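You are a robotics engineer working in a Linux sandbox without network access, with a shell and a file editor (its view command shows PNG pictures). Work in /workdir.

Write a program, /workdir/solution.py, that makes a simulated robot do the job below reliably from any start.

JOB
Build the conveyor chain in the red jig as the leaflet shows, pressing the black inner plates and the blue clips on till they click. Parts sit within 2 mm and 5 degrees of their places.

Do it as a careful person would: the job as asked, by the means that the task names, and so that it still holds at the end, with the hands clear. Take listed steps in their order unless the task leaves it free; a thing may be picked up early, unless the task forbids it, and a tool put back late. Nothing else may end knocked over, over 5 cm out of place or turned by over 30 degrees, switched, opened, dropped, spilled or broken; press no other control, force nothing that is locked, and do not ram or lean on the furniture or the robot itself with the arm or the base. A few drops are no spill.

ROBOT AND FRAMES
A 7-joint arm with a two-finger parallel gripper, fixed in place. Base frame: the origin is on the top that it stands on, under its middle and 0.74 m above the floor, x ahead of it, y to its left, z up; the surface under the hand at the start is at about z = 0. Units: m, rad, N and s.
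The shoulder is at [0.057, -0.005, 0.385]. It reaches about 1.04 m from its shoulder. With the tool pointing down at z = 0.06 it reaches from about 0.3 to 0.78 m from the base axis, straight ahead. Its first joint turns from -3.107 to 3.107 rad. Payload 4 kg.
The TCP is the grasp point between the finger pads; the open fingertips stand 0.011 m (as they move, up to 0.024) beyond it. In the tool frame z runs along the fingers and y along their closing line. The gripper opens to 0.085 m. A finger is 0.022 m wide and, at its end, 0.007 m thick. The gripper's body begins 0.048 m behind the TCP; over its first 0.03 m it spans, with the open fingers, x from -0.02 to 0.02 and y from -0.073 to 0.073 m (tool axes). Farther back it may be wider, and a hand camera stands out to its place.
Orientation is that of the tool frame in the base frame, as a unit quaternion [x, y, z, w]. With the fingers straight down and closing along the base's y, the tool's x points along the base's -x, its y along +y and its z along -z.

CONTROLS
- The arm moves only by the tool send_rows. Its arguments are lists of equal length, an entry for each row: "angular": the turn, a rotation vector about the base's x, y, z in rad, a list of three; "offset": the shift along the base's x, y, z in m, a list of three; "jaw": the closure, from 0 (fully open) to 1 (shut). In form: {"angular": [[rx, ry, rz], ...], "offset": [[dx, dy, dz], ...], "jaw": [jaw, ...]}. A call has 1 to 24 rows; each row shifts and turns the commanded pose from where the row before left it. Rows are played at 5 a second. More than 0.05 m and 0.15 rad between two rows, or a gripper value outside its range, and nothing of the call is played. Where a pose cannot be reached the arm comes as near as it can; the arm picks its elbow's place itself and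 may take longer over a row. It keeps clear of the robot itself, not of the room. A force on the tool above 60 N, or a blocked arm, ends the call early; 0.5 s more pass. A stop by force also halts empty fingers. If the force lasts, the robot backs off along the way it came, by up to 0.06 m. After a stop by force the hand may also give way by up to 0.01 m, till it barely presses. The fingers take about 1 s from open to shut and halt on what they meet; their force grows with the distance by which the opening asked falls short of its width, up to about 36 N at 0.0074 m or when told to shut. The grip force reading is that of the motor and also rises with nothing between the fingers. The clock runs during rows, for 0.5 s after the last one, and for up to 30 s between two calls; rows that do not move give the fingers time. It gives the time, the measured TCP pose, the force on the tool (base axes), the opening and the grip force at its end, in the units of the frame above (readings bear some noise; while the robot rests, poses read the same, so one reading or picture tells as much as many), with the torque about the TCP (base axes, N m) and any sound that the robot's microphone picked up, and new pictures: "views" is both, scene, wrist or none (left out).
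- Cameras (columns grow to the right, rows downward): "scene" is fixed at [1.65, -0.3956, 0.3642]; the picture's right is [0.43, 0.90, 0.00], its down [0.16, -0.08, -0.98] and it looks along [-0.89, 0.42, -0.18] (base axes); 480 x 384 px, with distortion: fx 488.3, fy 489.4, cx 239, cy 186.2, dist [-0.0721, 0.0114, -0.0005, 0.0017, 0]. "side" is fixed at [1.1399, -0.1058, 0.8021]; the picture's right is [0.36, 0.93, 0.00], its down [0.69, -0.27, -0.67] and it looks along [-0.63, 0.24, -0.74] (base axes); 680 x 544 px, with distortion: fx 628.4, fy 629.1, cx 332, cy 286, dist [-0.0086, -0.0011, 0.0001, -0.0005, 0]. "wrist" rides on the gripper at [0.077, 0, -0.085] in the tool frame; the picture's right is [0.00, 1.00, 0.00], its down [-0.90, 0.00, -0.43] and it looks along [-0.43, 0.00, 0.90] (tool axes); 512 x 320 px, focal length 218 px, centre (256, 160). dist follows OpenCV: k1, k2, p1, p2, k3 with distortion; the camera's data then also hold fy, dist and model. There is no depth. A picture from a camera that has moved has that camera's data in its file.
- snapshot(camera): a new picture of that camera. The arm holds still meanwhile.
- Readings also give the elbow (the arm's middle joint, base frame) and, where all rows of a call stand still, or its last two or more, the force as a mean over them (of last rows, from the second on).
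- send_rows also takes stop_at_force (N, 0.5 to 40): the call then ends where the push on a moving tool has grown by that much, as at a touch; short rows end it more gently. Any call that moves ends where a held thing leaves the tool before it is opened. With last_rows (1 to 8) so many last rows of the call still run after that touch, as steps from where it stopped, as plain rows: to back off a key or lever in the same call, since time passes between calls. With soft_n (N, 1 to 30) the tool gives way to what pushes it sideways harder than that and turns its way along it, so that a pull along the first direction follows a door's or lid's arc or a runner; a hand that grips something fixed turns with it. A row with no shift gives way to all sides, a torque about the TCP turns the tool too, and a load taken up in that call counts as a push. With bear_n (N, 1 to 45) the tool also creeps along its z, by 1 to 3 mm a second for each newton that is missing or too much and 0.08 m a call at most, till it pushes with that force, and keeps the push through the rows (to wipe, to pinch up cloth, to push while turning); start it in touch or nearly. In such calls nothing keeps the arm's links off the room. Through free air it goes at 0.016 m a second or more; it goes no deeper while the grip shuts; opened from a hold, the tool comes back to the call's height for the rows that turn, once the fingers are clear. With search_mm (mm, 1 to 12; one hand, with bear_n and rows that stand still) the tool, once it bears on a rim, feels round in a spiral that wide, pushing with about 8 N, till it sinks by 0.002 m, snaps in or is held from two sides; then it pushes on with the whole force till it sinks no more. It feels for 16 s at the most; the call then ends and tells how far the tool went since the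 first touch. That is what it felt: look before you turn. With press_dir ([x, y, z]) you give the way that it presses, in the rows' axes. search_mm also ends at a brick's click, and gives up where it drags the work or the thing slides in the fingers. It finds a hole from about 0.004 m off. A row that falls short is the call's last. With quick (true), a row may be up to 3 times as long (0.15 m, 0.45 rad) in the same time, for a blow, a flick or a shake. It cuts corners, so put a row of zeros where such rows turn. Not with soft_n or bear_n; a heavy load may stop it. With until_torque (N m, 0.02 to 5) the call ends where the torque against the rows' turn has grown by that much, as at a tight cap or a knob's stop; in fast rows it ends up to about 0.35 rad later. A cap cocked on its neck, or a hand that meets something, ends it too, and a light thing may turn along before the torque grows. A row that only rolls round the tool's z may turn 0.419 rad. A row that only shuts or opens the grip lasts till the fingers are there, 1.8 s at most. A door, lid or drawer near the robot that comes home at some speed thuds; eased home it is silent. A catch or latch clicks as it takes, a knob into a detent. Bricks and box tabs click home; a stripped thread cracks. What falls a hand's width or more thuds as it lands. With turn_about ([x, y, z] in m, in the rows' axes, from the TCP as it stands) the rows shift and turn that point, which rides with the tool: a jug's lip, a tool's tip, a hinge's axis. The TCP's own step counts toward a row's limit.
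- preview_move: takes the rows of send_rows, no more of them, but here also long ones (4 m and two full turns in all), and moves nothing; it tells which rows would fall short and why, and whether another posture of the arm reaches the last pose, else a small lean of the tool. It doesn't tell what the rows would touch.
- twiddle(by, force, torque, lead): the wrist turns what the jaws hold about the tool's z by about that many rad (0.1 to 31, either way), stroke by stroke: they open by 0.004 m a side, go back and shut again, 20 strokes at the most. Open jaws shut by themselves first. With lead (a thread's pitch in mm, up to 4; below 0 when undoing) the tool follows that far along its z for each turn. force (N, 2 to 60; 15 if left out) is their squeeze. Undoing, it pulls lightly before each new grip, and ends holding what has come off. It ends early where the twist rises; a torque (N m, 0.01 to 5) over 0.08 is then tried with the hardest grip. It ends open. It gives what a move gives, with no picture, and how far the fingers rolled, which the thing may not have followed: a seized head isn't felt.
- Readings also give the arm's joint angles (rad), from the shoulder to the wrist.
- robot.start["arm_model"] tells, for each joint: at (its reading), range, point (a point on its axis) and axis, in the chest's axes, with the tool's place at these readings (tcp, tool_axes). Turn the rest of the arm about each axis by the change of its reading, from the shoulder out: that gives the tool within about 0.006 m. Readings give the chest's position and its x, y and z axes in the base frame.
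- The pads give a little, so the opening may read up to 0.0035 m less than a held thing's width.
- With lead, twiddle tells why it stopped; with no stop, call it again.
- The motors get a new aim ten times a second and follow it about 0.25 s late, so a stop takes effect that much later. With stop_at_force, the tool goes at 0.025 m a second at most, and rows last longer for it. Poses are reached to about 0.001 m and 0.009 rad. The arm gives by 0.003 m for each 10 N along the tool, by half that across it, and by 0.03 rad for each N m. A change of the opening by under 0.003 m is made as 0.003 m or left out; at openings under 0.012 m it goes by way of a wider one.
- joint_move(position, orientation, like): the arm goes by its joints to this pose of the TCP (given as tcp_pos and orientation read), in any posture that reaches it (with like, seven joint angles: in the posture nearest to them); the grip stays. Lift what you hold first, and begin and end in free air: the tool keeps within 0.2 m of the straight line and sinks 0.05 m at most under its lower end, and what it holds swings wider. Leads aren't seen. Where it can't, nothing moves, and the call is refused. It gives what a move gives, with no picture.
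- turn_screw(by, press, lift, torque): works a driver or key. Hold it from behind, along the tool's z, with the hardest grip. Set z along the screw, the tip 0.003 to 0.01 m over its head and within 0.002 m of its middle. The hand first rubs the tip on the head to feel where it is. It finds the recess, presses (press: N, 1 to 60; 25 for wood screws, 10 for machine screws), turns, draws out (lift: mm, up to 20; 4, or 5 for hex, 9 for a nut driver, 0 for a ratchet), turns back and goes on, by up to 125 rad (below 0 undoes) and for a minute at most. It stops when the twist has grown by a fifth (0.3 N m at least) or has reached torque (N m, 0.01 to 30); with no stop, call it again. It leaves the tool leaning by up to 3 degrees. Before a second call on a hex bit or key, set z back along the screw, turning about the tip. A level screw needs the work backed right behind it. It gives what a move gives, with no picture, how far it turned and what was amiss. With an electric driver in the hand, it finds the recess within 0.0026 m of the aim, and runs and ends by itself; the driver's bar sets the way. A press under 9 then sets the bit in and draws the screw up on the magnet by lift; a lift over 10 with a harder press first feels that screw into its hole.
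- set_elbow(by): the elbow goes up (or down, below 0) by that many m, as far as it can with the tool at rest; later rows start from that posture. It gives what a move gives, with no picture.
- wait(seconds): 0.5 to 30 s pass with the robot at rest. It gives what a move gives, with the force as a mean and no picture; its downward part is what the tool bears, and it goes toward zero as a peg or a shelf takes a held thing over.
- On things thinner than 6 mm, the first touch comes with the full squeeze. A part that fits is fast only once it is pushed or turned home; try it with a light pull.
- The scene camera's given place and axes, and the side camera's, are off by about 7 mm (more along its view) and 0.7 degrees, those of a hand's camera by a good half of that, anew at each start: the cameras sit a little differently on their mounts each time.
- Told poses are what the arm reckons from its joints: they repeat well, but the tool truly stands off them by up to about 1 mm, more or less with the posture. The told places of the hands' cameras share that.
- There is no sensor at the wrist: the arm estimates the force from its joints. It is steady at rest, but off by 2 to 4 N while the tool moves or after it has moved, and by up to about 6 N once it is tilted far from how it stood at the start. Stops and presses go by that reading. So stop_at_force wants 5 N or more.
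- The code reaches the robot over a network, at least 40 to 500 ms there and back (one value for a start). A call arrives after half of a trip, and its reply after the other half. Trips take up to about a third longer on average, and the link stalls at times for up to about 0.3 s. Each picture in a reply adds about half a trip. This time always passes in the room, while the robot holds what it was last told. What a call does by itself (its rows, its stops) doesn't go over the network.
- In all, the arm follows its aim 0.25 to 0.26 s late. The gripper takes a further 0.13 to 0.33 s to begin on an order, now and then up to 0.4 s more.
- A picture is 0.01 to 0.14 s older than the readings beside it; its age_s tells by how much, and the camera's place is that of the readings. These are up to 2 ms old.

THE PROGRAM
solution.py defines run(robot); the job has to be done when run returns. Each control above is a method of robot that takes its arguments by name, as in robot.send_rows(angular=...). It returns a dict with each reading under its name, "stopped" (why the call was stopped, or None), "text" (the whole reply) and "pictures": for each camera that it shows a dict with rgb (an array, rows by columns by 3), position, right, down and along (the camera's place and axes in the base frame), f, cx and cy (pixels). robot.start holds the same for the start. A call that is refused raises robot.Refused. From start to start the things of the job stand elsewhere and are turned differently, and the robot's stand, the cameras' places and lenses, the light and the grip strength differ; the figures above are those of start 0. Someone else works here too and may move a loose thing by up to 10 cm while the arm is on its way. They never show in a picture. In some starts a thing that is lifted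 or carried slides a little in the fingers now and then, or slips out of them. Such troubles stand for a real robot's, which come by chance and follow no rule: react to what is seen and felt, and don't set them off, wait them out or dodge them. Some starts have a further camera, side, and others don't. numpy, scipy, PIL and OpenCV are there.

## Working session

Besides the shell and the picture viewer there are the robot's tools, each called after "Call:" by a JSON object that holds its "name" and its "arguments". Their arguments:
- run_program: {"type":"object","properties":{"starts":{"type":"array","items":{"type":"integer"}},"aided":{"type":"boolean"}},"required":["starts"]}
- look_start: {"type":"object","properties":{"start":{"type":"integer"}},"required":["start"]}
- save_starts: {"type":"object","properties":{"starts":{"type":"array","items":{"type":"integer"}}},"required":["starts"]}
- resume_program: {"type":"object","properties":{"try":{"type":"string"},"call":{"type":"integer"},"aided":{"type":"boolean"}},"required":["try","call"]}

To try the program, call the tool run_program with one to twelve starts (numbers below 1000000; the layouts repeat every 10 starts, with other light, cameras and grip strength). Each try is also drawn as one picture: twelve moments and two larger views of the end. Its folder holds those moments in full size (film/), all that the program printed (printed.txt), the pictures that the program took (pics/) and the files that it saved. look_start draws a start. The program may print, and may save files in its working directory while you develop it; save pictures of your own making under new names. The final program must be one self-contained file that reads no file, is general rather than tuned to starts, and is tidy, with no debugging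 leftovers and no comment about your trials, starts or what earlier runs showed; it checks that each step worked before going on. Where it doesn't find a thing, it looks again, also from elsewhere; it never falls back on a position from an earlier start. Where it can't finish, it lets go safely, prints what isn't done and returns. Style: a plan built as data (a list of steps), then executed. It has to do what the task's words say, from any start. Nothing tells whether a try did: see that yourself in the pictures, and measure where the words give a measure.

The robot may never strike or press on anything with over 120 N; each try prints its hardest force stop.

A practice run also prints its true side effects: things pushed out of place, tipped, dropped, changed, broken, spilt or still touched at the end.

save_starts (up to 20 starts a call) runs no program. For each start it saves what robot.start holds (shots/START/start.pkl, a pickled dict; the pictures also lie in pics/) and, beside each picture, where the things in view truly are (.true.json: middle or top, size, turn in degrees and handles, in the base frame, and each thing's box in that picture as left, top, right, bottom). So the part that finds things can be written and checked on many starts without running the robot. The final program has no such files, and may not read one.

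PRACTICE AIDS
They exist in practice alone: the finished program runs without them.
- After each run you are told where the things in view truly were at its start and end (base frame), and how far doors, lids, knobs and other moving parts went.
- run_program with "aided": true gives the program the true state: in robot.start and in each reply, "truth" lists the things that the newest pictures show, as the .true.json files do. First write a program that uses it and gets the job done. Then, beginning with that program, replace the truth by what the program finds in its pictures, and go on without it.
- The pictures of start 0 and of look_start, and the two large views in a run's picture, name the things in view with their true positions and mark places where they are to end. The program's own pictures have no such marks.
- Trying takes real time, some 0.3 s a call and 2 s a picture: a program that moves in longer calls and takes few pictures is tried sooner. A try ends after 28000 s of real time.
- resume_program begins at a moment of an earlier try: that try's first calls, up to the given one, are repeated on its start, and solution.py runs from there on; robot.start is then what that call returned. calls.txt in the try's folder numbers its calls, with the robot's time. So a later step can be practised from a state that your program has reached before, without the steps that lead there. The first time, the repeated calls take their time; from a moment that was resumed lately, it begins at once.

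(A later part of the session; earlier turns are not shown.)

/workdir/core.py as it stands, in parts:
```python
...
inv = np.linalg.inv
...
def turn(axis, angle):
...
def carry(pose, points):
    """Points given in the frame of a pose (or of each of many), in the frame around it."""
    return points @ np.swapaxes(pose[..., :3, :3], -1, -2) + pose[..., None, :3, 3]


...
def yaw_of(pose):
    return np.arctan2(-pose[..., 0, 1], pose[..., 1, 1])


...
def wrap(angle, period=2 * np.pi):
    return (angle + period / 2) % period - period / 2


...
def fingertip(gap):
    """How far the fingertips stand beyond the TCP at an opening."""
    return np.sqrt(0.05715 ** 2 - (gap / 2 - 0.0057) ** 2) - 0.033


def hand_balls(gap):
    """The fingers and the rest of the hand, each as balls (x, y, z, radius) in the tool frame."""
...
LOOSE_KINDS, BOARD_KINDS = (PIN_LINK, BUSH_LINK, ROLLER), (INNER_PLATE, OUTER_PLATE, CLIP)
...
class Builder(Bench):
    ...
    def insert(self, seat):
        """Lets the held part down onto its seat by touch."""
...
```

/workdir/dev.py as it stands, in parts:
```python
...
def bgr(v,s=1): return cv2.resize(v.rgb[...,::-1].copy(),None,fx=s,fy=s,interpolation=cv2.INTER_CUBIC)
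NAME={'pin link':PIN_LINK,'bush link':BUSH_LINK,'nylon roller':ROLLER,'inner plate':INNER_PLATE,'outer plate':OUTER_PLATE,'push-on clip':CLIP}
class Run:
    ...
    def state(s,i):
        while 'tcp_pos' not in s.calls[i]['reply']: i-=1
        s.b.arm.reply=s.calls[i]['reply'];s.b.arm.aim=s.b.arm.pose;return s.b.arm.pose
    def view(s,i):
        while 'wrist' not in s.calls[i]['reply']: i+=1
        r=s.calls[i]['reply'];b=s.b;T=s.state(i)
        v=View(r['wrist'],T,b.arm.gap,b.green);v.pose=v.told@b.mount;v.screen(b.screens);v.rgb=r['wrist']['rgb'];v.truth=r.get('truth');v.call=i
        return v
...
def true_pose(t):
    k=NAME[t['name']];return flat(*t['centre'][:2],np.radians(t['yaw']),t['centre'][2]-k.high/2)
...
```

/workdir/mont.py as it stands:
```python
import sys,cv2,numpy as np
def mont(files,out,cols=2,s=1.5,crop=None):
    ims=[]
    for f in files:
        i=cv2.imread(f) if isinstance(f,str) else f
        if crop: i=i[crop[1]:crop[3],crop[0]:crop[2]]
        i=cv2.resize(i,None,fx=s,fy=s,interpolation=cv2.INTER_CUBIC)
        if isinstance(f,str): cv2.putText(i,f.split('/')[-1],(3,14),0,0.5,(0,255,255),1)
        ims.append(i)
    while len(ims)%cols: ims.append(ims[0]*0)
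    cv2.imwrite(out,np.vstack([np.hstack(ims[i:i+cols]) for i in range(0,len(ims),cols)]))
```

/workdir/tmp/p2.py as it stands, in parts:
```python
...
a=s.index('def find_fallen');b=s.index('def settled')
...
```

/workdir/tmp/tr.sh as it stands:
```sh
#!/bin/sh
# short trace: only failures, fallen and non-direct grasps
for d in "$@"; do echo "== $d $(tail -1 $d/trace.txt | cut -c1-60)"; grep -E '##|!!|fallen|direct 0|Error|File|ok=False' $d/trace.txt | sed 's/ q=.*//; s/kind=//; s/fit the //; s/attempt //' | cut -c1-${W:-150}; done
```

Call:
{"name": "run_program", "arguments": {"starts": [31,35,38,32,36,39], "aided": true}}

```text
start 31: the program ran to its end; ended at 1458 s after 579 calls; force stops 0; side effects: none; picture: runs/015_start31/film.png
truly, at the start (base frame, m): pin link middle [0.127, -0.264, 0.02], turned -176.0 degrees; outer plate middle [0.842, -0.129, 0.02], turned -174.0 degrees; pin link middle [0.417, -0.313, 0.02], turned -168.0 degrees; outer plate middle [0.853, -0.238, 0.02], turned -174.0 degrees; bush link middle [0.2, -0.247, 0.012], turned -82.0 degrees; bush link middle [0.479, -0.077, 0.012], turned 81.0 degrees; bush link middle [0.265, -0.245, 0.012], turned 123.0 degrees; nylon roller middle [0.627, -0.052, 0.008], turned 38.0 degrees; nylon roller middle [0.242, -0.161, 0.008], turned 127.0 degrees; nylon roller middle [0.567, -0.342, 0.008], turned 33.0 degrees; nylon roller middle [0.386, -0.076, 0.008], turned 100.0 degrees; nylon roller middle [0.352, 0.017, 0.008], turned 55.0 degrees; nylon roller middle [0.577, -0.093, 0.008], turned -155.0 degrees; push-on clip middle [0.847, -0.183, 0.019], turned -174.0 degrees; push-on clip middle [0.858, -0.293, 0.019], turned -174.0 degrees; inner plate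 middle [0.736, -0.139, 0.02], turned -174.0 degrees
truly, at the end (base frame, m): pin link middle [0.55, -0.185, 0.032], turned 0.0 degrees; outer plate middle [0.45, -0.185, 0.043], turned -180.0 degrees; pin link middle [0.45, -0.185, 0.032], turned 0.0 degrees; outer plate middle [0.55, -0.185, 0.043], turned -180.0 degrees; bush link middle [0.6, -0.186, 0.028], turned 0.0 degrees; bush link middle [0.4, -0.185, 0.028], turned 0.0 degrees; bush link middle [0.5, -0.185, 0.028], turned 180.0 degrees; nylon roller middle [0.475, -0.185, 0.028], turned -46.0 degrees; nylon roller middle [0.575, -0.185, 0.028], turned 129.0 degrees; nylon roller middle [0.625, -0.185, 0.028], turned 119.0 degrees; nylon roller middle [0.375, -0.186, 0.028], turned 20.0 degrees; nylon roller middle [0.525, -0.185, 0.028], turned 12.0 degrees; nylon roller middle [0.425, -0.185, 0.028], turned -165.0 degrees; push-on clip middle [0.45, -0.185, 0.047], turned 180.0 degrees; push-on clip middle [0.55, -0.185, 0.047], turned 180.0 degrees; inner plate middle [0.4, -0.185, 0.039], turned 180.0 degrees
real time 1426 s, calls 666

start 35: the program ran to its end; ended at 2663 s after 930 calls; force stops 0; side effects: ch roller4 on the floor; picture: runs/015_start35/film.png
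truly, at the start (base frame, m): pin link middle [0.709, -0.294, 0.02], turned -67.0 degrees; outer plate middle [0.263, 0.11, 0.02], turned -45.0 degrees; pin link middle [0.644, -0.503, 0.02], turned -112.0 degrees; outer plate middle [0.34, 0.188, 0.02], turned -45.0 degrees; bush link middle [0.803, -0.193, 0.012], turned -75.0 degrees; bush link middle [0.393, -0.23, 0.012], turned -116.0 degrees; bush link middle [0.62, -0.342, 0.012], turned -91.0 degrees; nylon roller middle [0.455, 0.307, 0.008], turned -85.0 degrees; nylon roller middle [0.625, -0.159, 0.008], turned -62.0 degrees; nylon roller middle [0.447, 0.031, 0.008], turned -104.0 degrees; nylon roller middle [0.332, -0.196, 0.008], turned 44.0 degrees; nylon roller middle [0.505, -0.018, 0.008], turned -82.0 degrees; nylon roller middle [0.522, -0.094, 0.008], turned -111.0 degrees; push-on clip middle [0.302, 0.149, 0.019], turned -45.0 degrees; push-on clip middle [0.379, 0.227, 0.019], turned -45.0 degrees; inner plate middle [0.338, 0.036, 0.02], turned -45.0 degrees
truly, at the end (base frame, m): pin link middle [0.449, -0.116, 0.032], turned 135.0 degrees; outer plate middle [0.263, 0.11, 0.02], turned -45.0 degrees; pin link middle [0.52, -0.187, 0.032], turned -44.0 degrees; outer plate middle [0.34, 0.188, 0.02], turned -45.0 degrees; bush link middle [0.484, -0.152, 0.028], turned 134.0 degrees; bush link middle [0.555, -0.223, 0.028], turned 135.0 degrees; bush link middle [0.414, -0.081, 0.028], turned -45.0 degrees; nylon roller middle [0.538, -0.205, 0.028], turned -170.0 degrees; nylon roller middle [0.501, -0.17, 0.028], turned 179.0 degrees; nylon roller middle [0.431, -0.098, 0.028], turned -166.0 degrees; nylon roller middle [-0.712, -0.828, -0.729], turned -42.0 degrees; nylon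 roller middle [0.396, -0.063, 0.028], turned 108.0 degrees; nylon roller middle [0.467, -0.134, 0.028], turned -156.0 degrees; push-on clip middle [0.302, 0.149, 0.019], turned -45.0 degrees; push-on clip middle [0.379, 0.227, 0.019], turned -45.0 degrees; inner plate middle [0.338, 0.036, 0.02], turned -45.0 degrees
Not done: fit the roller at +125 mm; fit the inner plate at -100 mm; press the i
real time 2272 s, calls 1020

start 38: the program ran to its end; ended at 1723 s after 766 calls; force stops 0; side effects: none; picture: runs/015_start38/film.png
truly, at the start (base frame, m): pin link middle [0.763, 0.265, 0.02], turned 55.0 degrees; outer plate middle [-0.004, 0.234, 0.02], turned -2.0 degrees; pin link middle [0.649, 0.213, 0.02], turned 89.0 degrees; outer plate middle [-0.001, 0.344, 0.02], turned -2.0 degrees; bush link middle [0.4, 0.159, 0.012], turned -32.0 degrees; bush link middle [0.657, 0.357, 0.012], turned -98.0 degrees; bush link middle [0.447, 0.353, 0.012], turned 160.0 degrees; nylon roller middle [0.204, 0.438, 0.008], turned 52.0 degrees; nylon roller middle [0.234, 0.331, 0.008], turned -52.0 degrees; nylon roller middle [0.287, 0.092, 0.008], turned -83.0 degrees; nylon roller middle [0.13, 0.064, 0.008], turned -101.0 degrees; nylon roller middle [0.565, 0.315, 0.008], turned -62.0 degrees; nylon roller middle [0.471, 0.023, 0.008], turned -165.0 degrees; push-on clip middle [-0.003, 0.289, 0.019], turned -2.0 degrees; push-on clip middle [0.001, 0.399, 0.019], turned -2.0 degrees; inner plate middle [0.101, 0.23, 0.02], turned -2.0 degrees
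truly, at the end (base frame, m): pin link middle [0.4, 0.235, 0.032], turned 0.0 degrees; outer plate middle [0.401, 0.235, 0.043], turned 0.0 degrees; pin link middle [0.3, 0.235, 0.032], turned 180.0 degrees; outer plate middle [0.3, 0.235, 0.043], turned 0.0 degrees; bush link middle [0.25, 0.235, 0.028], turned 0.0 degrees; bush link middle [0.45, 0.235, 0.028], turned -180.0 degrees; bush link middle [0.35, 0.235, 0.028], turned 0.0 degrees; nylon roller middle [0.325, 0.235, 0.028], turned -30.0 degrees; nylon roller middle [0.225, 0.235, 0.028], turned -86.0 degrees; nylon roller middle [0.275, 0.235, 0.028], turned -47.0 degrees; nylon roller middle [0.475, 0.235, 0.028], turned 153.0 degrees; nylon roller middle [0.375, 0.235, 0.028], turned -94.0 degrees; nylon roller middle [0.425, 0.235, 0.028], turned -160.0 degrees; push-on clip middle [-0.081, 0.277, 0.019], turned -2.0 degrees; push-on clip middle [-0.077, 0.402, 0.009], turned -1.0 degrees; inner plate middle [0.45, 0.235, 0.039], turned 0.0 degrees
Not done: fit the clip at -50 mm; press the clip at -50 mm; fit the clip at +50 
real time 1523 s, calls 827

start 32: the program ran to its end; ended at 730 s after 292 calls; force stops 0; side effects: none; picture: runs/015_start32/film.png
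truly, at the start (base frame, m): pin link middle [0.818, 0.119, 0.02], turned 171.0 degrees; outer plate middle [0.088, 0.246, 0.02], turned -11.0 degrees; pin link middle [0.503, 0.402, 0.02], turned 117.0 degrees; outer plate middle [0.109, 0.354, 0.02], turned -11.0 degrees; bush link middle [0.852, 0.275, 0.012], turned -147.0 degrees; bush link middle [0.718, 0.215, 0.012], turned 29.0 degrees; bush link middle [0.698, 0.307, 0.012], turned 51.0 degrees; nylon roller middle [0.531, 0.169, 0.008], turned 13.0 degrees; nylon roller middle [0.339, 0.096, 0.008], turned 134.0 degrees; nylon roller middle [0.496, 0.313, 0.008], turned -98.0 degrees; nylon roller middle [0.576, 0.084, 0.008], turned 100.0 degrees; nylon roller middle [0.466, 0.055, 0.008], turned 55.0 degrees; nylon roller middle [0.703, 0.055, 0.008], turned 96.0 degrees; push-on clip middle [0.098, 0.3, 0.019], turned -11.0 degrees; push-on clip middle [0.119, 0.408, 0.019], turned -11.0 degrees; inner plate middle [0.192, 0.226, 0.02], turned -11.0 degrees
truly, at the end (base frame, m): pin link middle [0.5, 0.235, 0.032], turned -180.0 degrees; outer plate middle [0.088, 0.247, 0.02], turned -11.0 degrees; pin link middle [0.4, 0.235, 0.032], turned 0.0 degrees; outer plate middle [0.109, 0.355, 0.02], turned -11.0 degrees; bush link middle [0.55, 0.235, 0.028], turned -180.0 degrees; bush link middle [0.45, 0.235, 0.028], turned 0.0 degrees; bush link middle [0.35, 0.235, 0.028], turned 0.0 degrees; nylon roller middle [0.531, 0.169, 0.008], turned 13.0 degrees; nylon roller middle [0.188, 0.198, 0.011], turned -33.0 degrees; nylon roller middle [0.496, 0.313, 0.008], turned -98.0 degrees; nylon roller middle [0.576, 0.084, 0.008], turned 100.0 degrees; nylon roller middle [0.466, 0.055, 0.008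], turned 55.0 degrees; nylon roller middle [0.703, 0.055, 0.008], turned 96.0 degrees; push-on clip middle [0.098, 0.301, 0.019], turned -11.0 degrees; push-on clip middle [0.119, 0.409, 0.019], turned -11.0 degrees; inner plate middle [0.194, 0.225, 0.02], turned -7.0 degrees
Not done: fit the roller at -125 mm; fit the roller at -75 mm; fit the roller at
real time 687 s, calls 324

start 36: the program ran to its end; ended at 856 s after 375 calls; force stops 2, the hardest at 60 N; side effects: none; picture: runs/015_start36/film.png
truly, at the start (base frame, m): pin link middle [0.765, 0.096, 0.02], turned -52.0 degrees; outer plate middle [0.172, 0.202, 0.02], turned 11.0 degrees; pin link middle [0.83, 0.222, 0.02], turned -5.0 degrees; outer plate middle [0.152, 0.31, 0.02], turned 11.0 degrees; bush link middle [0.76, 0.43, 0.012], turned -88.0 degrees; bush link middle [0.503, 0.334, 0.012], turned -170.0 degrees; bush link middle [0.623, 0.061, 0.012], turned 84.0 degrees; nylon roller middle [0.494, 0.068, 0.008], turned -113.0 degrees; nylon roller middle [0.71, 0.178, 0.008], turned 58.0 degrees; nylon roller middle [0.379, 0.337, 0.008], turned -149.0 degrees; nylon roller middle [0.416, 0.08, 0.008], turned -8.0 degrees; nylon roller middle [0.546, 0.268, 0.008], turned 0.0 degrees; nylon roller middle [0.619, 0.373, 0.008], turned 117.0 degrees; push-on clip middle [0.162, 0.256, 0.019], turned 11.0 degrees; push-on clip middle [0.141, 0.364, 0.019], turned 11.0 degrees; inner plate middle [0.277, 0.222, 0.02], turned 11.0 degrees
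truly, at the end (base frame, m): pin link middle [0.45, 0.185, 0.032], turned 0.0 degrees; outer plate middle [0.172, 0.202, 0.02], turned 11.0 degrees; pin link middle [0.55, 0.185, 0.032], turned 180.0 degrees; outer plate middle [0.152, 0.31, 0.02], turned 11.0 degrees; bush link middle [0.6, 0.185, 0.028], turned 180.0 degrees; bush link middle [0.4, 0.185, 0.028], turned -179.0 degrees; bush link middle [0.5, 0.185, 0.028], turned 179.0 degrees; nylon roller middle [0.425, 0.186, 0.028], turned -112.0 degrees; nylon roller middle [0.525, 0.184, 0.028], turned 130.0 degrees; nylon roller middle [0.625, 0.184, 0.028], turned 150.0 degrees; nylon roller middle [0.375, 0.185, 0.028], turned 99.0 degrees; nylon roller middle [0.475, 0.185, 0.028], turned -85.0 degrees; nylon roller middle [0.575, 0.185, 0.028], turned 23.0 degrees; push-on clip middle [0.162, 0.256, 0.019], turned 11.0 degrees; push-on clip middle [0.141, 0.364, 0.019], turned 11.0 degrees; inner plate middle [0.4, 0.185, 0.038], turned 1.0 degrees
Not done: press the inner plate at -100 mm; fit the inner plate at +0 mm; press 
real time 936 s, calls 432

start 39: the program ran to its end; ended at 1359 s after 499 calls; force stops 0; side effects: none; picture: runs/015_start39/film.png
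truly, at the start (base frame, m): pin link middle [0.8, 0.035, 0.02], turned 112.0 degrees; outer plate middle [0.171, 0.226, 0.02], turned 8.0 degrees; pin link middle [0.713, 0.174, 0.02], turned 40.0 degrees; outer plate middle [0.156, 0.335, 0.02], turned 8.0 degrees; bush link middle [0.481, 0.066, 0.012], turned 164.0 degrees; bush link middle [0.588, 0.364, 0.012], turned -170.0 degrees; bush link middle [0.765, 0.271, 0.012], turned 117.0 degrees; nylon roller middle [0.561, 0.166, 0.008], turned -32.0 degrees; nylon roller middle [0.408, 0.076, 0.008], turned -154.0 degrees; nylon roller middle [0.502, 0.158, 0.008], turned 149.0 degrees; nylon roller middle [0.84, 0.18, 0.008], turned -143.0 degrees; nylon roller middle [0.447, 0.122, 0.008], turned 61.0 degrees; nylon roller middle [0.614, 0.436, 0.008], turned 78.0 degrees; push-on clip middle [0.163, 0.28, 0.019], turned 8.0 degrees; push-on clip middle [0.148, 0.389, 0.019], turned 8.0 degrees; inner plate middle [0.276, 0.24, 0.02], turned 8.0 degrees
truly, at the end (base frame, m): pin link middle [0.55, 0.235, 0.032], turned 0.0 degrees; outer plate middle [0.171, 0.226, 0.02], turned 8.0 degrees; pin link middle [0.45, 0.235, 0.032], turned 180.0 degrees; outer plate middle [0.156, 0.335, 0.02], turned 8.0 degrees; bush link middle [0.4, 0.235, 0.028], turned -180.0 degrees; bush link middle [0.5, 0.235, 0.028], turned -1.0 degrees; bush link middle [0.6, 0.235, 0.028], turned 180.0 degrees; nylon roller middle [0.525, 0.235, 0.028], turned -91.0 degrees; nylon roller middle [0.475, 0.236, 0.028], turned -5.0 degrees; nylon roller middle [0.425, 0.235, 0.028], turned 146.0 degrees; nylon roller middle [0.625, 0.235, 0.028], turned -104.0 degrees; nylon roller middle [0.375, 0.236, 0.028], turned 59.0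 degrees; nylon roller middle [0.575, 0.235, 0.028], turned -6.0 degrees; push-on clip middle [0.163, 0.28, 0.019], turned 8.0 degrees; push-on clip middle [0.148, 0.389, 0.019], turned 8.0 degrees; inner plate middle [0.4, 0.235, 0.039], turned -180.0 degrees
Not done: fit the inner plate at +0 mm; press the inner plate at +0 mm; fit the 
real time 1193 s, calls 557
```

```bash
cd /workdir && W=135 tmp/tr.sh runs/015_start31 runs/015_start38 runs/015_start32 runs/015_start36 | grep -v '!!' | sed 's/place=\[[^]]*\] //'
```

```text
== runs/015_start31 576  1453    press force=[-10.2, 2.2, 33.0] miss=[0.6, 0.6, 
 64   169  ## bush link at -100 mm, 1: stopped in row 4: the held thing left the tool; the commanded pose is now the measured one
 73   190    fallen bush link score=0.51 at=[-65.9, 111.6, 14.2] tilt=104.99
 82   220    fallen bush link score=0.48 at=[-65.8, 111.5, 13.9] tilt=104.02
 84   236  grasp at [0.434, -0.074, 0.014] cost 16.2 grip 2 pitch 1.2 direct 0
104   284    fallen bush link score=0.70 at=[-1.2, 139.7, 0.7] tilt=0.00
128   364  ## bush link at +0 mm, 1: stopped in row 4: the held thing left the tool; the commanded pose is now the measured one
138   389    fallen bush link score=0.62 at=[-30.0, -49.2, 0.9] tilt=0.00
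201   535  ## roller at -25 mm, 1: DROP injected
210   556    fallen roller score=0.13 at=[-25.6, -1.2, 20.9] tilt=8.23
230   606  ## roller at +25 mm, 1: stopped in row 5: the held thing left the tool; the commanded pose is now the measured one
238   625    fallen roller score=0.79 at=[-80.1, 171.7, 0.5] tilt=0.00
275   714  ## roller at +125 mm, 1: stopped in row 7: the held thing left the tool; the commanded pose is now the measured one
284   735    fallen roller score=0.52 at=[125.4, -0.0, 20.9] tilt=0.00
357   898  ## outer plate at -50 mm, 1: DROP injected
365   917    fallen outer plate score=0.73 at=[66.0, 62.5, 2.2] tilt=0.00
374   942  ## outer plate at -50 mm, 2: DROP injected
384   966    fallen outer plate score=0.72 at=[39.7, 63.6, 1.2] tilt=4.51
385   976  grasp at [0.54, -0.123, 0.001] cost 29.0 grip 0 pitch -0.1 direct 0
388   983  ## outer plate at -50 mm, 3: the fingers did not close on the outer plate
397  1003    fallen outer plate score=0.70 at=[33.1, 53.7, 2.3] tilt=0.00
403  1024  ## outer plate at -50 mm, 4: the fingers did not close on the outer plate
412  1044    fallen outer plate score=0.68 at=[34.9, 51.4, 2.1] tilt=0.00
418  1064  ## outer plate at -50 mm, 5: the fingers did not close on the outer plate
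427  1084    fallen outer plate score=0.67 at=[7.1, 42.6, 1.9] tilt=0.00
462  1169  ## clip at -50 mm, 1: DROP injected
470  1190    fallen clip score=0.86 at=[-45.4, 57.9, 0.6] tilt=0.00
502  1265  ## clip at +50 mm, 1: DROP injected
510  1285    fallen clip score=0.89 at=[162.9, -82.6, 0.8] tilt=0.00
515  1302  ## clip at +50 mm, 2: the fingers did not close on the clip
524  1324    fallen clip score=0.85 at=[165.8, -88.1, 0.8] tilt=0.00
533  1350  ## clip at +50 mm, 3: DROP injected
541  1370    fallen clip score=0.89 at=[148.2, -95.7, 0.8] tilt=0.00
546  1388  ## clip at +50 mm, 4: the fingers did not close on the clip
555  1410    fallen clip score=0.85 at=[150.1, -100.1, 0.8] tilt=0.00
== runs/015_start38 748  1718  ## Not done: fit the clip at -50 mm; press the cl
103   245  ## bush link at +0 mm, 1: the bush link does not go down onto its seat
186   440  ## roller at +75 mm, 1: stopped in row 8: the held thing left the tool; the commanded pose is now the measured one
194   462    fallen roller score=0.82 at=[121.1, -212.5, 0.8] tilt=0.00
201   484  ## roller at +75 mm, 2: stopped in row 10: the held thing left the tool; the commanded pose is now the measured one
209   506    fallen roller score=0.60 at=[53.8, -84.6, 12.7] tilt=88.51
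210   516  grasp at [0.405, 0.15, 0.013] cost 9.0 grip 0 pitch 1.1 direct 0
237   576    fallen roller score=0.78 at=[159.5, -112.8, 1.0] tilt=0.00
306   734  ## inner plate at +0 mm, 1: DROP injected
322   774    fallen inner plate score=0.65 at=[0.3, 0.1, 39.3] tilt=0.00
354   850  ## inner plate at +100 mm, 1: DROP injected
363   874    fallen inner plate score=0.63 at=[102.1, -1.1, 40.9] tilt=0.00
424  1011  ## outer plate at +50 mm, 1: DROP injected
433  1034    fallen outer plate score=0.66 at=[51.2, 56.0, 1.0] tilt=0.00
446  1068  ## outer plate at +50 mm, 2: the fingers did not close on the outer plate
458  1100    fallen outer plate score=0.59 at=[21.9, 42.4, 2.0] tilt=7.35
459  1108  grasp at [0.373, 0.277, 0.002] cost 41.7 grip 1 pitch 0.2 direct 0
491  1186  ## clip at -50 mm, 1: DROP injected
519  1240    fallen clip score=0.39 at=[-352.7, 171.4, 16.6] tilt=53.76
542  1287    fallen clip score=0.49 at=[-352.6, 171.3, 16.5] tilt=57.13
548  1304  grasp at [-0.002, 0.405, 0.017] cost 63.3 grip 1 pitch 0.4 direct 0
551  1312  ## clip at -50 mm, 2: the fingers did not close on the clip
582  1370    fallen clip score=0.31 at=[-345.1, 41.0, 17.9] tilt=27.92
615  1437    fallen clip score=0.57 at=[-345.4, 45.4, 19.2] tilt=0.00
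626  1465  ## clip at -50 mm, 3: the fingers did not close on the clip
657  1524    fallen clip score=0.77 at=[-366.7, 43.3, 18.6] tilt=0.00
664  1544  ## clip at -50 mm, 4: the fingers did not close on the clip
697  1608    fallen clip score=0.74 at=[-388.3, 45.3, 18.9] tilt=0.00
703  1626  ## clip at -50 mm, 5: the fingers did not close on the clip
741  1698    fallen clip score=0.80 at=[-408.6, 46.0, 18.9] tilt=0.00
747  1715  ## clip at -50 mm, 6: the fingers did not close on the clip
748  1718  ## Not done: clip at -50 mm; press the clip at -50 mm; fit the clip at +50 mm; press the clip at +50 mm
== runs/015_start32 288   726  ## Not done: fit the roller at -125 mm; fit the r
 39    98  grasp at [0.818, 0.119, -0.0] cost 9.2 grip 2 pitch 0.1 direct 0
 88   226  ## bush link at +0 mm, 1: the bush link does not go down onto its seat
101   261  grasp at [0.852, 0.274, 0.0] cost 9.5 grip 1 pitch 0.3 direct 0
131   337  ## roller at -125 mm, 1: DROP injected
140   358    fallen roller score=0.56 at=[-248.6, -35.1, 12.0] tilt=88.37
157   399    fallen roller score=0.46 at=[-248.5, -35.0, 12.2] tilt=87.91
159   414  grasp at [0.201, 0.2, 0.012] cost 18.6 grip 0 pitch 1.3 direct 0
160   415  ## roller at -125 mm, 2: a move was refused: angular must be a list of 1 to 24 entries
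170   438    fallen roller score=0.41 at=[-253.5, -35.0, 6.6] tilt=52.22
187   479    fallen roller score=0.50 at=[-258.2, -46.6, 12.6] tilt=84.94
191   494  grasp at [0.192, 0.188, 0.013] cost 23.3 grip 0 pitch 0.9 direct 0
193   499  ## roller at -125 mm, 3: the fingers met something over the roller
205   524    fallen roller score=0.55 at=[-250.0, -34.7, 11.7] tilt=87.16
215   550  grasp at [0.2, 0.2, 0.012] cost 21.6 grip 0 pitch 1.5 direct 0
216   551  ## roller at -125 mm, 4: a move was refused: angular must be a list of 1 to 24 entries
230   580    fallen roller score=0.33 at=[-250.7, -36.6, 8.7] tilt=50.80
247   622    fallen roller score=0.51 at=[-259.4, -46.2, 12.1] tilt=85.16
250   635  grasp at [0.191, 0.188, 0.012] cost 38.7 grip 0 pitch 0.9 direct 0
252   639  ## roller at -125 mm, 5: the fingers met something over the roller
262   660    fallen roller score=0.33 at=[-254.3, -34.6, 7.5] tilt=54.83
279   701    fallen roller score=0.50 at=[-259.3, -46.1, 12.2] tilt=84.67
284   717  grasp at [0.191, 0.189, 0.012] cost 41.0 grip 0 pitch 1.4 direct 0
287   724  ## roller at -125 mm, 6: the fingers did not close on the roller
288   726  ## Not done: roller at -125 mm; fit the roller at -75 mm; fit the roller at -25 mm; fit the roller at +25 mm; fit the roller
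== runs/015_start36 374   853  ## Not done: press the inner plate at -100 mm; fi
 36    78  ## pin link at -50 mm, 1: DROP injected
 47   102    fallen pin link score=0.64 at=[262.0, -97.2, 0.7] tilt=0.00
 55   124  ## pin link at -50 mm, 2: DROP injected
 63   145    fallen pin link score=0.64 at=[261.0, -92.5, 0.6] tilt=0.00
 79   184  grasp at [0.83, 0.222, -0.0] cost 9.2 grip 2 pitch 0.2 direct 0
131   304  grasp at [0.76, 0.43, 0.001] cost 9.4 grip 1 pitch 0.3 direct 0
175   403  ## roller at -75 mm, 1: DROP injected
184   424    fallen roller score=0.83 at=[-4.3, -116.3, -0.1] tilt=0.00
224   512  ## roller at +25 mm, 1: DROP injected
237   537    fallen roller score=0.59 at=[24.8, -0.5, 20.1] tilt=0.00
274   629  ## inner plate at -100 mm, 1: DROP injected
282   653    fallen inner plate score=0.72 at=[-157.0, 48.1, 5.6] tilt=12.97
283   662  grasp at [0.343, 0.234, 0.006] cost 37.1 grip 1 pitch 0.2 direct 0
289   680  ## inner plate at -100 mm, 2: the inner plate has slipped out of the fingers
299   707    fallen inner plate score=0.90 at=[-92.3, 157.8, 0.1] tilt=0.00
324   771  ## press the inner plate at -100 mm, 1: the inner plate did not snap
334   787  ## press the inner plate at -100 mm, 2: the inner plate did not snap
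344   804  ## press the inner plate at -100 mm, 3: the inner plate did not snap
354   820  ## press the inner plate at -100 mm, 4: the inner plate did not snap
364   836  ## press the inner plate at -100 mm, 5: the inner plate did not snap
374   853  ## press the inner plate at -100 mm, 6: the inner plate did not snap
374   853  ## Not done: press the inner plate at -100 mm; inner plate at +0 mm; press the inner plate at +0 mm; fit the inner plate at 
```

```bash
cd /workdir && cat tmp/calls.py; W=135 tmp/tr.sh runs/015_start39 | grep -v '!!' | sed 's/place=\[[^]]*\] //' | tail -22; cat > tmp/gr.py <<'E'
"usage: gr.py RUN... : each grasp of a flat part off the table: where the fingers stood against the true part"
import sys;sys.path.insert(0,'/workdir')
from dev import *
for d in sys.argv[1:]:
    R=Run('runs/'+d);C=R.calls
    for i,e in enumerate(C):
        kw=e['kw']
        if e['name']=='send_rows' and len(kw['jaw'])==3 and min(kw['jaw'])==1 and 'stop_at_force' in C[i-1]['kw']:
            j=max(p for p in R.pics if p<i);T=R.state(i-1);g0=C[i-1]['reply'];g1=e['reply'];T1=R.state(i)
            L=[t for t in C[j]['reply']['truth'] if t['name'] in NAME and NAME[t['name']] in BOARD_KINDS]
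            if not L: continue
            t=min(L,key=lambda t:np.linalg.norm(t['centre']-T[:3,3]))
            if np.linalg.norm(t['centre']-T[:3,3])>.04 or (t['centre'][2]>.015 and g1['finger_gap']>.015): continue
            P=true_pose(t);tip=carry(inv(P)@T,np.array([[0,0,fingertip(g1['finger_gap'] if g1['finger_gap']>.01 else .025)]]))[0]
            print(d[4:],i,t['name'][:7],'z %.3f tilt %d'%(t['centre'][2],t.get('tilt',0)),'tip',(tip*1e3).round(1),'axis',(inv(P)@T)[:3,2].round(2),'yaw %.2f'%wrap(yaw_of(inv(P)@T@turn('x',np.pi)),np.pi),'stop',bool(g0['stopped']),'gap %.1f>%.1f'%(g0['finger_gap']*1e3,g1['finger_gap']*1e3),'fz %.0f>%.0f dz %.1f'%(g0['ft_force'][2],g1['ft_force'][2],1e3*(T1-T)[2,3]))
E
OMP_NUM_THREADS=1 python3 tmp/gr.py 015_start31 015_start38 015_start39 015_start36
```

```text
import sys;sys.path.insert(0,'/workdir')
from dev import *
L=[e for e in read(sys.argv[1]) if 'reply' in e]
for i in range(int(sys.argv[2]),min(int(sys.argv[3])+1,len(L))):
    e=L[i];r=e['reply'];kw=e['kw']
    if 'tcp_pos' not in r: print(i,e['name']);continue
    print(i,e['name'],'rows',len(kw.get('jaw',[])),'d',np.round(np.sum(kw.get('offset',[[0,0,0]]),0),4),{k:v for k,v in kw.items() if k not in('jaw','offset','angular','views')},'t',r['t'],r['tcp_pos'],'F',r['ft_force'],'gap',r['finger_gap'],r['gripper_force'],'q',np.round(r['joint angles'],1) if len(sys.argv)>4 else '',r['stopped'] or '',r.get('heard') or '',r['text'].split('\n')[-1][:230] if 'search_mm' in kw else '')
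180   509    fallen bush link score=0.78 at=[121.5, -139.6, 0.9] tilt=0.00
229   630  ## roller at -25 mm, 1: DROP injected
237   654    fallen roller score=0.48 at=[-68.2, -115.2, 12.7] tilt=89.76
255   696    fallen roller score=0.51 at=[-72.4, -100.0, 12.3] tilt=88.41
257   710  grasp at [0.428, 0.135, 0.012] cost 9.0 grip 0 pitch 1.1 direct 0
274   758    fallen roller score=0.81 at=[39.3, -139.1, 0.9] tilt=0.00
285   786  ## roller at -25 mm, 2: DROP injected
296   812    fallen roller score=0.57 at=[-24.5, 0.6, 20.3] tilt=0.00
305   839  ## roller at +25 mm, 1: DROP injected
313   861    fallen roller score=0.82 at=[2.9, -73.3, 0.5] tilt=0.00
385  1037  ## inner plate at +0 mm, 1: DROP injected
393  1060    fallen inner plate score=0.89 at=[-132.8, 63.6, 0.8] tilt=0.00
408  1097  ## inner plate at +0 mm, 2: DROP injected
416  1120    fallen inner plate score=0.91 at=[-135.0, 62.9, 1.3] tilt=0.00
430  1165  ## inner plate at +0 mm, 3: the fingers met something over the inner plate
443  1198    fallen inner plate score=0.88 at=[-135.0, 63.5, 1.4] tilt=0.00
452  1224  ## inner plate at +0 mm, 4: the fingers met something over the inner plate
462  1251    fallen inner plate score=0.92 at=[-134.9, 63.0, 1.0] tilt=0.00
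476  1300  ## inner plate at +0 mm, 5: the fingers met something over the inner plate
491  1335    fallen inner plate score=0.88 at=[-134.8, 63.3, 0.9] tilt=0.00
496  1353  ## inner plate at +0 mm, 6: the fingers did not close on the inner plate
497  1354  ## Not done: inner plate at +0 mm; press the inner plate at +0 mm; fit the inner plate at +100 mm; press the inner plate at 
start31 370 outer p z 0.002 tilt 0 tip [ 0.3  1.5 -2.5] axis [ 0.    0.1  -0.99] yaw 1.56 stop False gap 85.3>74.7 fz 1>8 dz 4.2
start31 388 outer p z 0.002 tilt 0 tip [0.7 0.9 1.5] axis [ 0.08  0.08 -0.99] yaw 0.00 stop False gap 43.2>0.0 fz 2>6 dz 3.0
start31 403 outer p z 0.002 tilt 0 tip [-1.5  8.1  0.6] axis [ 0.    0.48 -0.88] yaw 1.56 stop False gap 85.3>0.0 fz 6>20 dz 8.2
start31 418 outer p z 0.002 tilt 0 tip [ 0.2 10.7  0.4] axis [ 0.01  0.64 -0.77] yaw 1.56 stop False gap 85.3>1.3 fz 2>11 dz 8.4
start31 432 outer p z 0.002 tilt 0 tip [-0.8 -1.  -1.3] axis [ 0.  -0.1 -1. ] yaw -1.57 stop False gap 85.3>74.7 fz 1>7 dz 3.0
start31 476 push-on z 0.001 tilt 0 tip [ 5.3 -0.8  6.4] axis [ 0.64 -0.01 -0.77] yaw -0.01 stop False gap 37.2>18.7 fz 5>7 dz 0.9
start31 515 push-on z 0.001 tilt 0 tip [ 1.9  1.  -0.8] axis [ 0.   -0.01 -1.  ] yaw 0.00 stop False gap 36.7>0.0 fz 1>6 dz 3.0
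start31 529 push-on z 0.001 tilt 0 tip [-1.1  0.8  2.2] axis [-0.3   0.   -0.95] yaw -0.00 stop False gap 37.2>18.7 fz 4>5 dz 1.4
start31 546 push-on z 0.001 tilt 0 tip [ 1.1  1.2 -0.8] axis [-0.01  0.   -1.  ] yaw 0.00 stop False gap 36.7>0.0 fz 3>5 dz 3.0
start31 560 push-on z 0.001 tilt 0 tip [-1.9  1.1  2. ] axis [-0.3   0.   -0.96] yaw -0.01 stop False gap 37.2>18.7 fz 6>5 dz 1.4
start38 446 outer p z 0.002 tilt 0 tip [-1.9 10.4  0.8] axis [-0.    0.64 -0.77] yaw -1.57 stop False gap 85.3>42.1 fz 1>14 dz 6.7
start38 462 outer p z 0.002 tilt 0 tip [0.4 0.1 0.5] axis [-0.02 -0.07 -1.  ] yaw 1.56 stop False gap 85.3>74.9 fz -0>2 dz 1.3
start38 472 outer p z 0.002 tilt 0 tip [-2.9 -0.8  1. ] axis [-0.1  0.  -1. ] yaw 0.00 stop False gap 43.7>24.7 fz 0>2 dz 0.5
start38 551 push-on z 0.016 tilt 54 tip [ 1.5  0.4 -4.4] axis [ 0.01 -0.56 -0.83] yaw 1.57 stop False gap 85.3>0.0 fz -0>-0 dz 0.0
start38 626 push-on z 0.019 tilt 0 tip [ 0.5 -6.  -3.9] axis [-0.   -0.3  -0.96] yaw 1.56 stop False gap 85.3>0.0 fz 1>19 dz 7.8
start38 664 push-on z 0.019 tilt 0 tip [ 1.4 -1.6 -7.3] axis [ 0. -0. -1.] yaw 1.57 stop False gap 85.3>0.0 fz -1>27 dz 10.8
start38 703 push-on z 0.019 tilt 0 tip [ 1.  -0.4 -7.2] axis [ 0.  0. -1.] yaw 1.57 stop False gap 85.3>0.0 fz -1>-2 dz 11.0
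start38 747 push-on z 0.019 tilt 0 tip [ 1.6 -4.9 -3.8] axis [-0.   -0.3  -0.95] yaw 1.57 stop False gap 85.3>0.0 fz -0>17 dz 7.4
start36 286 inner p z 0.007 tilt 166 tip [0.4 2.6 1.6] axis [-0.07  0.4  -0.91] yaw 1.57 stop False gap 85.2>74.7 fz 2>4 dz 1.5
start36 304 inner p z 0.002 tilt 180 tip [ 1.1 -0.2  0.6] axis [ 0.1  -0.   -0.99] yaw -0.01 stop False gap 43.2>24.8 fz 2>4 dz 0.8
```

```bash
cd /workdir && export OMP_NUM_THREADS=1; sed -n '/^ *416 /,/^ *497 /p' runs/015_start39/trace.txt | grep -v '!!' | cut -c1-190 | grep grasp; python3 tmp/calls.py runs/015_start39 426 430 | cut -c1-230; echo; sed -n '/^ *304 /,/^ *334 /p' runs/015_start36/trace.txt | cut -c1-170; python3 tmp/calls.py runs/015_start36 308 324 | cut -c1-230
```

```text
428  1160  grasp at [0.365, 0.298, 0.0] cost 6.7 grip 0 pitch 0.6 direct 1 q=[1.3, 0.9, 0.1, 2.4, -1.0, -0.6, -0.2] ideal=[1.3, 0.9, 0.0, 2.4, -1.1, -0.6, -0.2]
450  1218  grasp at [0.365, 0.298, 0.0] cost 16.6 grip 0 pitch 0.6 direct 1 q=[1.3, 0.9, 0.0, 2.4, -1.1, -0.6, -0.2] ideal=[1.3, 0.9, 0.0, 2.4, -1.1, -0.6, -0.2]
474  1294  grasp at [0.365, 0.298, 0.0] cost 26.6 grip 0 pitch 0.6 direct 1 q=[1.4, 0.9, 0.1, 2.4, -1.0, -0.6, -0.2] ideal=[1.3, 0.9, -0.0, 2.4, -1.1, -0.6, -0.2]
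493  1344  grasp at [0.365, 0.298, 0.0] cost 33.2 grip 1 pitch -0.1 direct 1 q=[0.7, 0.9, -0.3, 1.8, 0.5, 0.6, 0.4] ideal=[0.8, 0.8, -0.0, 1.8, 0.1, 0.5, 0.7]
426 joint_move rows 0 d [0 0 0] {'position': [0.3456625797962009, 0.2615686870006053, 0.18623582216717824], 'orientation': [0.9630169435564039, 0.09634707486675301, 0.2504261008404972, -0.02454334137250254], 'like': [1.34984857539
427 send_rows rows 7 d [-0.029  0.032 -0.104] {} t 1158.8 [0.3163, 0.2937, 0.0822] F [0.9, -0.4, 0.7] gap 0.0424 0.0 q    
428 send_rows rows 1 d [0. 0. 0.] {} t 1159.9 [0.3162, 0.2937, 0.0821] F [0.9, -0.5, 0.7] gap 0.0424 0.0 q    
429 send_rows rows 3 d [ 0.015  0.002 -0.022] {} t 1161.5 [0.3308, 0.2962, 0.0601] F [-0.1, 0.1, 0.8] gap 0.0424 0.1 q    
430 send_rows rows 15 d [ 0.025  0.002 -0.037] {'stop_at_force': 8.0} t 1165.3 [0.3528, 0.2981, 0.0291] F [-0.2, -1.0, 0.5] gap 0.0424 0.0 q  stopped in row 15: the force on the tool changed by as much as was asked; the commanded 

308 send_rows rows 7 d [-0.04  -0.065 -0.01 ] {} t 730.8 [0.3986, 0.1845, 0.0825] F [0.1, -0.2, -0.2] gap 0.0248 34.7 q    
309 send_rows rows 9 d [ 0.     0.    -0.025] {'stop_at_force': 8.0} t 733.2 [0.3989, 0.1848, 0.0656] F [-1.6, 1.5, 0.8] gap 0.0248 34.9 q  stopped in row 9: the force on the tool changed by as much as was asked; the commanded pos
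310 send_rows rows 3 d [ 0.     0.    -0.008] {'stop_at_force': 12.0} t 734.4 [0.3989, 0.1849, 0.0646] F [-1.1, 0.8, 0.1] gap 0.0248 35.2 q  stopped in row 3: the force on the tool changed by as much as was asked; the commanded po
311 send_rows rows 2 d [0. 0. 0.] {'bear_n': 8.0, 'search_mm': 3.0, 'press_dir': [0, 0, -1]} t 751.8 [0.3994, 0.1848, 0.0601] F [-5.2, 0.1, 6.0] gap 0.0248 34.8 q    stops so far: 1, the hardest at 60 N
312 send_rows rows 3 d [0. 0. 0.] {} t 753.8 [0.3993, 0.185, 0.0602] F [-0.8, -0.4, -0.3] gap 0.0341 0.0 q    
313 send_rows rows 6 d [0.   0.   0.04] {} t 755.5 [0.4019, 0.1836, 0.0983] F [-1.0, 0.5, -1.3] gap 0.0341 0.0 q    
314 send_rows rows 1 d [0. 0. 0.] {} t 756.3 [0.4017, 0.1837, 0.098] F [-1.0, 0.5, -1.4] gap 0.0341 0.0 q    
315 send_rows rows 6 d [-0.001  0.001 -0.002] {} t 758.2 [0.4002, 0.1849, 0.0963] F [0.2, -0.5, 0.6] gap 0.0341 0.1 q    
316 send_rows rows 3 d [0. 0. 0.] {} t 760.0 [0.4002, 0.1849, 0.0963] F [0.1, -0.7, 0.2] gap 0.0 26.3 q    
317 send_rows rows 12 d [-0.     0.    -0.036] {'stop_at_force': 8.0} t 763.2 [0.4003, 0.1848, 0.064] F [-0.4, -0.5, 1.4] gap 0.0 24.7 q  stopped in row 12: the force on the tool changed by as much as was asked; the commanded pose
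318 send_rows rows 2 d [ 0.     0.    -0.004] {} t 764.1 [0.4003, 0.1849, 0.0638] F [-1.2, -1.1, 8.2] gap 0.0 25.0 q    
319 send_rows rows 2 d [ 0.     0.    -0.004] {} t 765.1 [0.4003, 0.185, 0.0636] F [-3.1, -2.0, 17.5] gap 0.0 25.5 q    
320 send_rows rows 2 d [ 0.     0.    -0.004] {} t 766.1 [0.4004, 0.1851, 0.0631] F [-4.2, -3.1, 24.9] gap 0.0 25.1 q    
321 send_rows rows 2 d [ 0.     0.    -0.004] {} t 767.1 [0.4004, 0.1853, 0.063] F [-5.7, -4.0, 32.2] gap 0.0 24.6 q    
322 send_rows rows 2 d [ 0.     0.    -0.004] {} t 768.0 [0.4004, 0.1854, 0.0628] F [-7.2, -4.9, 42.0] gap 0.0 24.7 q    
323 send_rows rows 2 d [ 0.     0.    -0.004] {} t 769.0 [0.4005, 0.1854, 0.0628] F [-9.4, -4.6, 49.5] gap 0.0 25.4 q    
324 send_rows rows 7 d [0.   0.   0.05] {} t 771.0 [0.4004, 0.1844, 0.0926] F [-1.1, 0.9, -0.3] gap 0.0 26.3 q    
```

```bash
cd /workdir && export OMP_NUM_THREADS=1; python3 - <<'E'
import sys;sys.path.insert(0,'/workdir')
from dev import *
R=Run('runs/015_start36');C=R.calls
print(C[311]['reply']['text'][-700:]);print([ (i,e['reply'].get('heard')) for i,e in enumerate(C) if e['reply'].get('heard') and i>270])
print([(i,e['reply']['stopped'][:70]) for i,e in enumerate(C) if e['reply'].get('stopped') and 'changed by' not in e['reply']['stopped'] and 'left the' not in e['reply']['stopped']])
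for i in (307,314,325):
    j=[p for p in R.pics if p>=i]
    if j: print(j[0],[(t['centre'],t.get('tilt')) for t in C[j[0]]['reply']['truth'] if t['name']=='inner plate'])
R=Run('runs/015_start39');v=R.view(428);im=bgr(v,2);print([(t['centre'],t.get('tilt'),t['yaw']) for t in v.truth if t['name']=='inner plate'])
T=R.state(430);f,b=hand_balls(.0424);print('tips',(carry(T,f[:,:3])[:,2]-f[:,3]).min(),'body',np.sort(carry(T,b[:,:3])[:,2]-b[:,3])[:3],T.round(2))
R2=Run('runs/015_start36');v2=R2.view(314)
mont([im,bgr(v2,2)],'tmp/a.png',2,.75)
E
grep -n "touch\|search\|inhand" runs/015_start36/trace.txt | tail -12 | head -7 | cut -c1-200
```

```text
t: 751.8
tcp_pos: [0.3994, 0.1848, 0.0601]
orientation: [-0.002, 0.998, 0.003, 0.055]
ft_force: [-5.2, 0.1, 6.0]
mean force: [-2.46, -0.53, 7.88]
torque: [0.17, 0.12, -0.01]
finger_gap: 0.0248
gripper_force: 34.8
joint angles: [0.447, 0.808, -0.12, 2.166, 1.089, 0.152, 1.543]
elbow: [0.3361, 0.1269, 0.6761]
joints allow a turn about the tool's z of: [6.283, -1.745]
the tool went since the first touch: [0.0002, -0.0002, -0.0005]
chest position: [0.0, -0.0001, 0.3849]
chest axes: [[1.0, 0.0, 0.0001], [0.0, 1.0, 0.0], [-0.0001, 0.0, 1.0]]
stops so far: 1, the hardest at 60 N
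[]
[(262, 'stopped in row 2: it sank and bears again, or is held from two sides; '), (289, 'stopped in row 22: the force on the tool passed its limit at 60 N (the'), (353, 'stopped in row 2: the force on the tool passed its limit at 60 N (the ')]
307 [([0.441, 0.25, 0.069], 180)]
314 [([0.401, 0.185, 0.038], 180)]
[([0.4, 0.235, 0.039], 0, -180.0)]
tips 0.00625356761406776 body [0.036 0.037 0.059] [[ 0.82  0.06  0.56  0.35]
 [ 0.05 -1.    0.04  0.3 ]
 [ 0.56  0.   -0.83  0.03]
 [ 0.    0.    0.    1.  ]]
75:261   594    touch2 miss=[-0.4, 0.4, 19.7, 0.4, 3.7, 4.5]
76:262   604    search miss=[-0.5, -0.3, 0.7, 19.2, 5.5, 4.6] text=stopped in row 2: it sank and bears again, or is held from two sides; the commanded pose is now the measured one
88:307   729    inhand kind=inner plate best=0 score=0.87 first=0.87 d=[0.2, 0.6, -0.1, -0.3, 1.2, 3.0]
89:309   733    touch miss=[-0.0, 0.3, 4.0, -0.0, 3.3, 6.4]
90:310   734    touch2 miss=[0.0, 0.2, 3.0, -0.0, 1.3, 6.4]
91:311   752    search miss=[-0.6, 0.2, -1.5, -6.0, 7.4, 6.7] text=stops so far: 1, the hardest at 60 N
94:317   763    press touch miss=[-0.1, -0.5, 1.5, 2.0, -6.0, 1.7]
```

View /workdir/tmp/a.png

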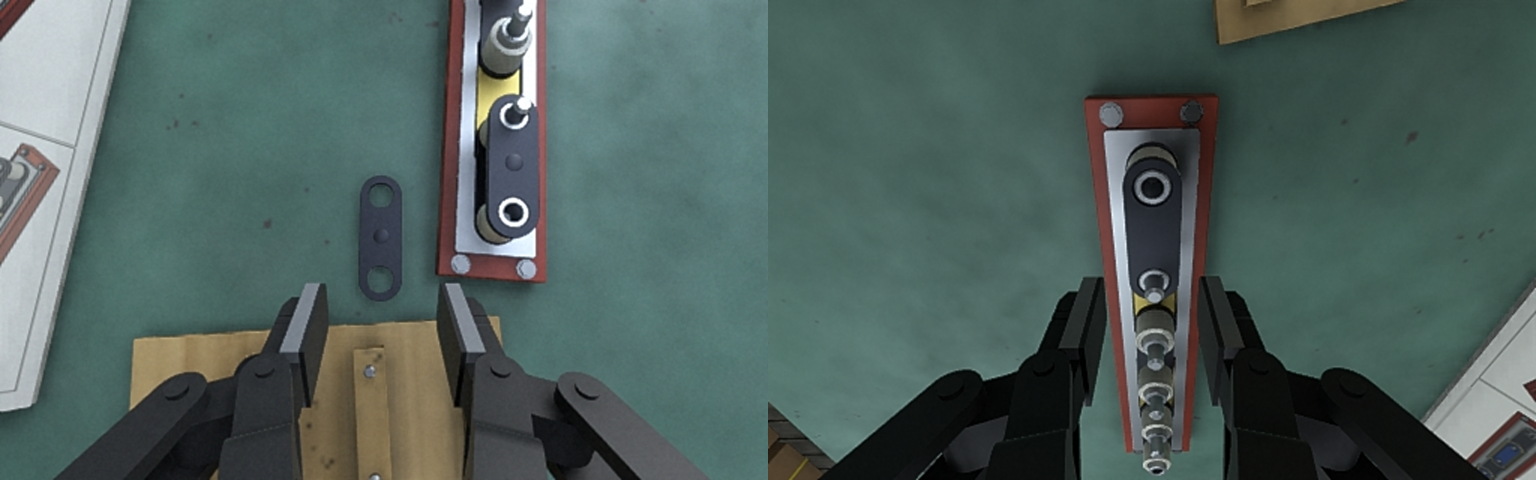

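```bash
cd /workdir && export OMP_NUM_THREADS=1; python3 tmp/calls.py runs/015_start36 286 290 | cut -c1-330;  python3 tmp/calls.py runs/015_start39 452 452 | cut -c1-200; python3 tmp/calls.py runs/015_start39 476 476 | cut -c1-200; grep -n "DROP\|left the" runs/015_start35/trace.txt | grep '##' | cut -c1-80; cp solution.py tmp/keep_solution.py; cat > solution.py <<'E'
import numpy as np
def run(robot):
    r=robot.send_rows(angular=[[0,0,0]],offset=[[0,0,0]],jaw=[.5],views='both')
    robot.snapshot(camera='scene')
    for k in range(6):
        r=robot.send_rows(angular=[[0,0,0]]*2,offset=[[.0011,0,-.0017],[0,0,0]],jaw=[.5]*2)
        print(r['tcp_pos'],r['ft_force'],r['torque'],r['stopped'])
    r=robot.send_rows(angular=[[0,0,0]],offset=[[0,0,0]],jaw=[.5],views='both')
E
```

```text
286 send_rows rows 3 d [0. 0. 0.] {} t 668.1 [0.3473, 0.2316, 0.0214] F [0.0, -0.8, 4.3] gap 0.0747 33.6 q    
287 send_rows rows 9 d [0.    0.    0.067] {} t 670.6 [0.3469, 0.2315, 0.0866] F [-0.9, 0.7, 0.1] gap 0.0747 34.1 q    
288 send_rows rows 18 d [ 0.073  0.094 -0.005] {} t 674.8 [0.4189, 0.3257, 0.0829] F [-1.3, -0.2, -1.1] gap 0.0747 34.1 q    
289 send_rows rows 23 d [ 0.001 -0.    -0.076] {'stop_at_force': 8.0} t 680.5 [0.418, 0.3277, 0.0294] F [0.2, -1.1, 4.7] gap 0.0164 1.7 q  stopped in row 22: the force on the tool passed its limit at 60 N (the readings are from after the stop); the commanded pose is now the measured one  
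290 send_rows rows 3 d [0. 0. 0.] {} t 682.7 [0.4176, 0.3274, 0.0291] F [-2.0, 0.2, 2.0] gap 0.0248 0.1 q    
452 send_rows rows 16 d [ 0.026  0.002 -0.037] {'stop_at_force': 8.0} t 1223.8 [0.3531, 0.2983, 0.0295] F [-0.8, -0.3, 1.8] gap 0.0435 0.1 q  stopped in row 16: the force on the tool changed by as muc
476 send_rows rows 15 d [ 0.025  0.002 -0.037] {'stop_at_force': 8.0} t 1299.5 [0.3532, 0.2981, 0.0294] F [-0.5, -0.6, 1.3] gap 0.0433 0.2 q  stopped in row 15: the force on the tool changed by as muc
16: 74   178  ## fit the bush link at -100 mm, attempt 1: DROP injected
38:137   335  ## fit the roller at -125 mm, attempt 1: stopped in row 8: the hel
57:193   473  ## fit the roller at +25 mm, attempt 1: DROP injected
```

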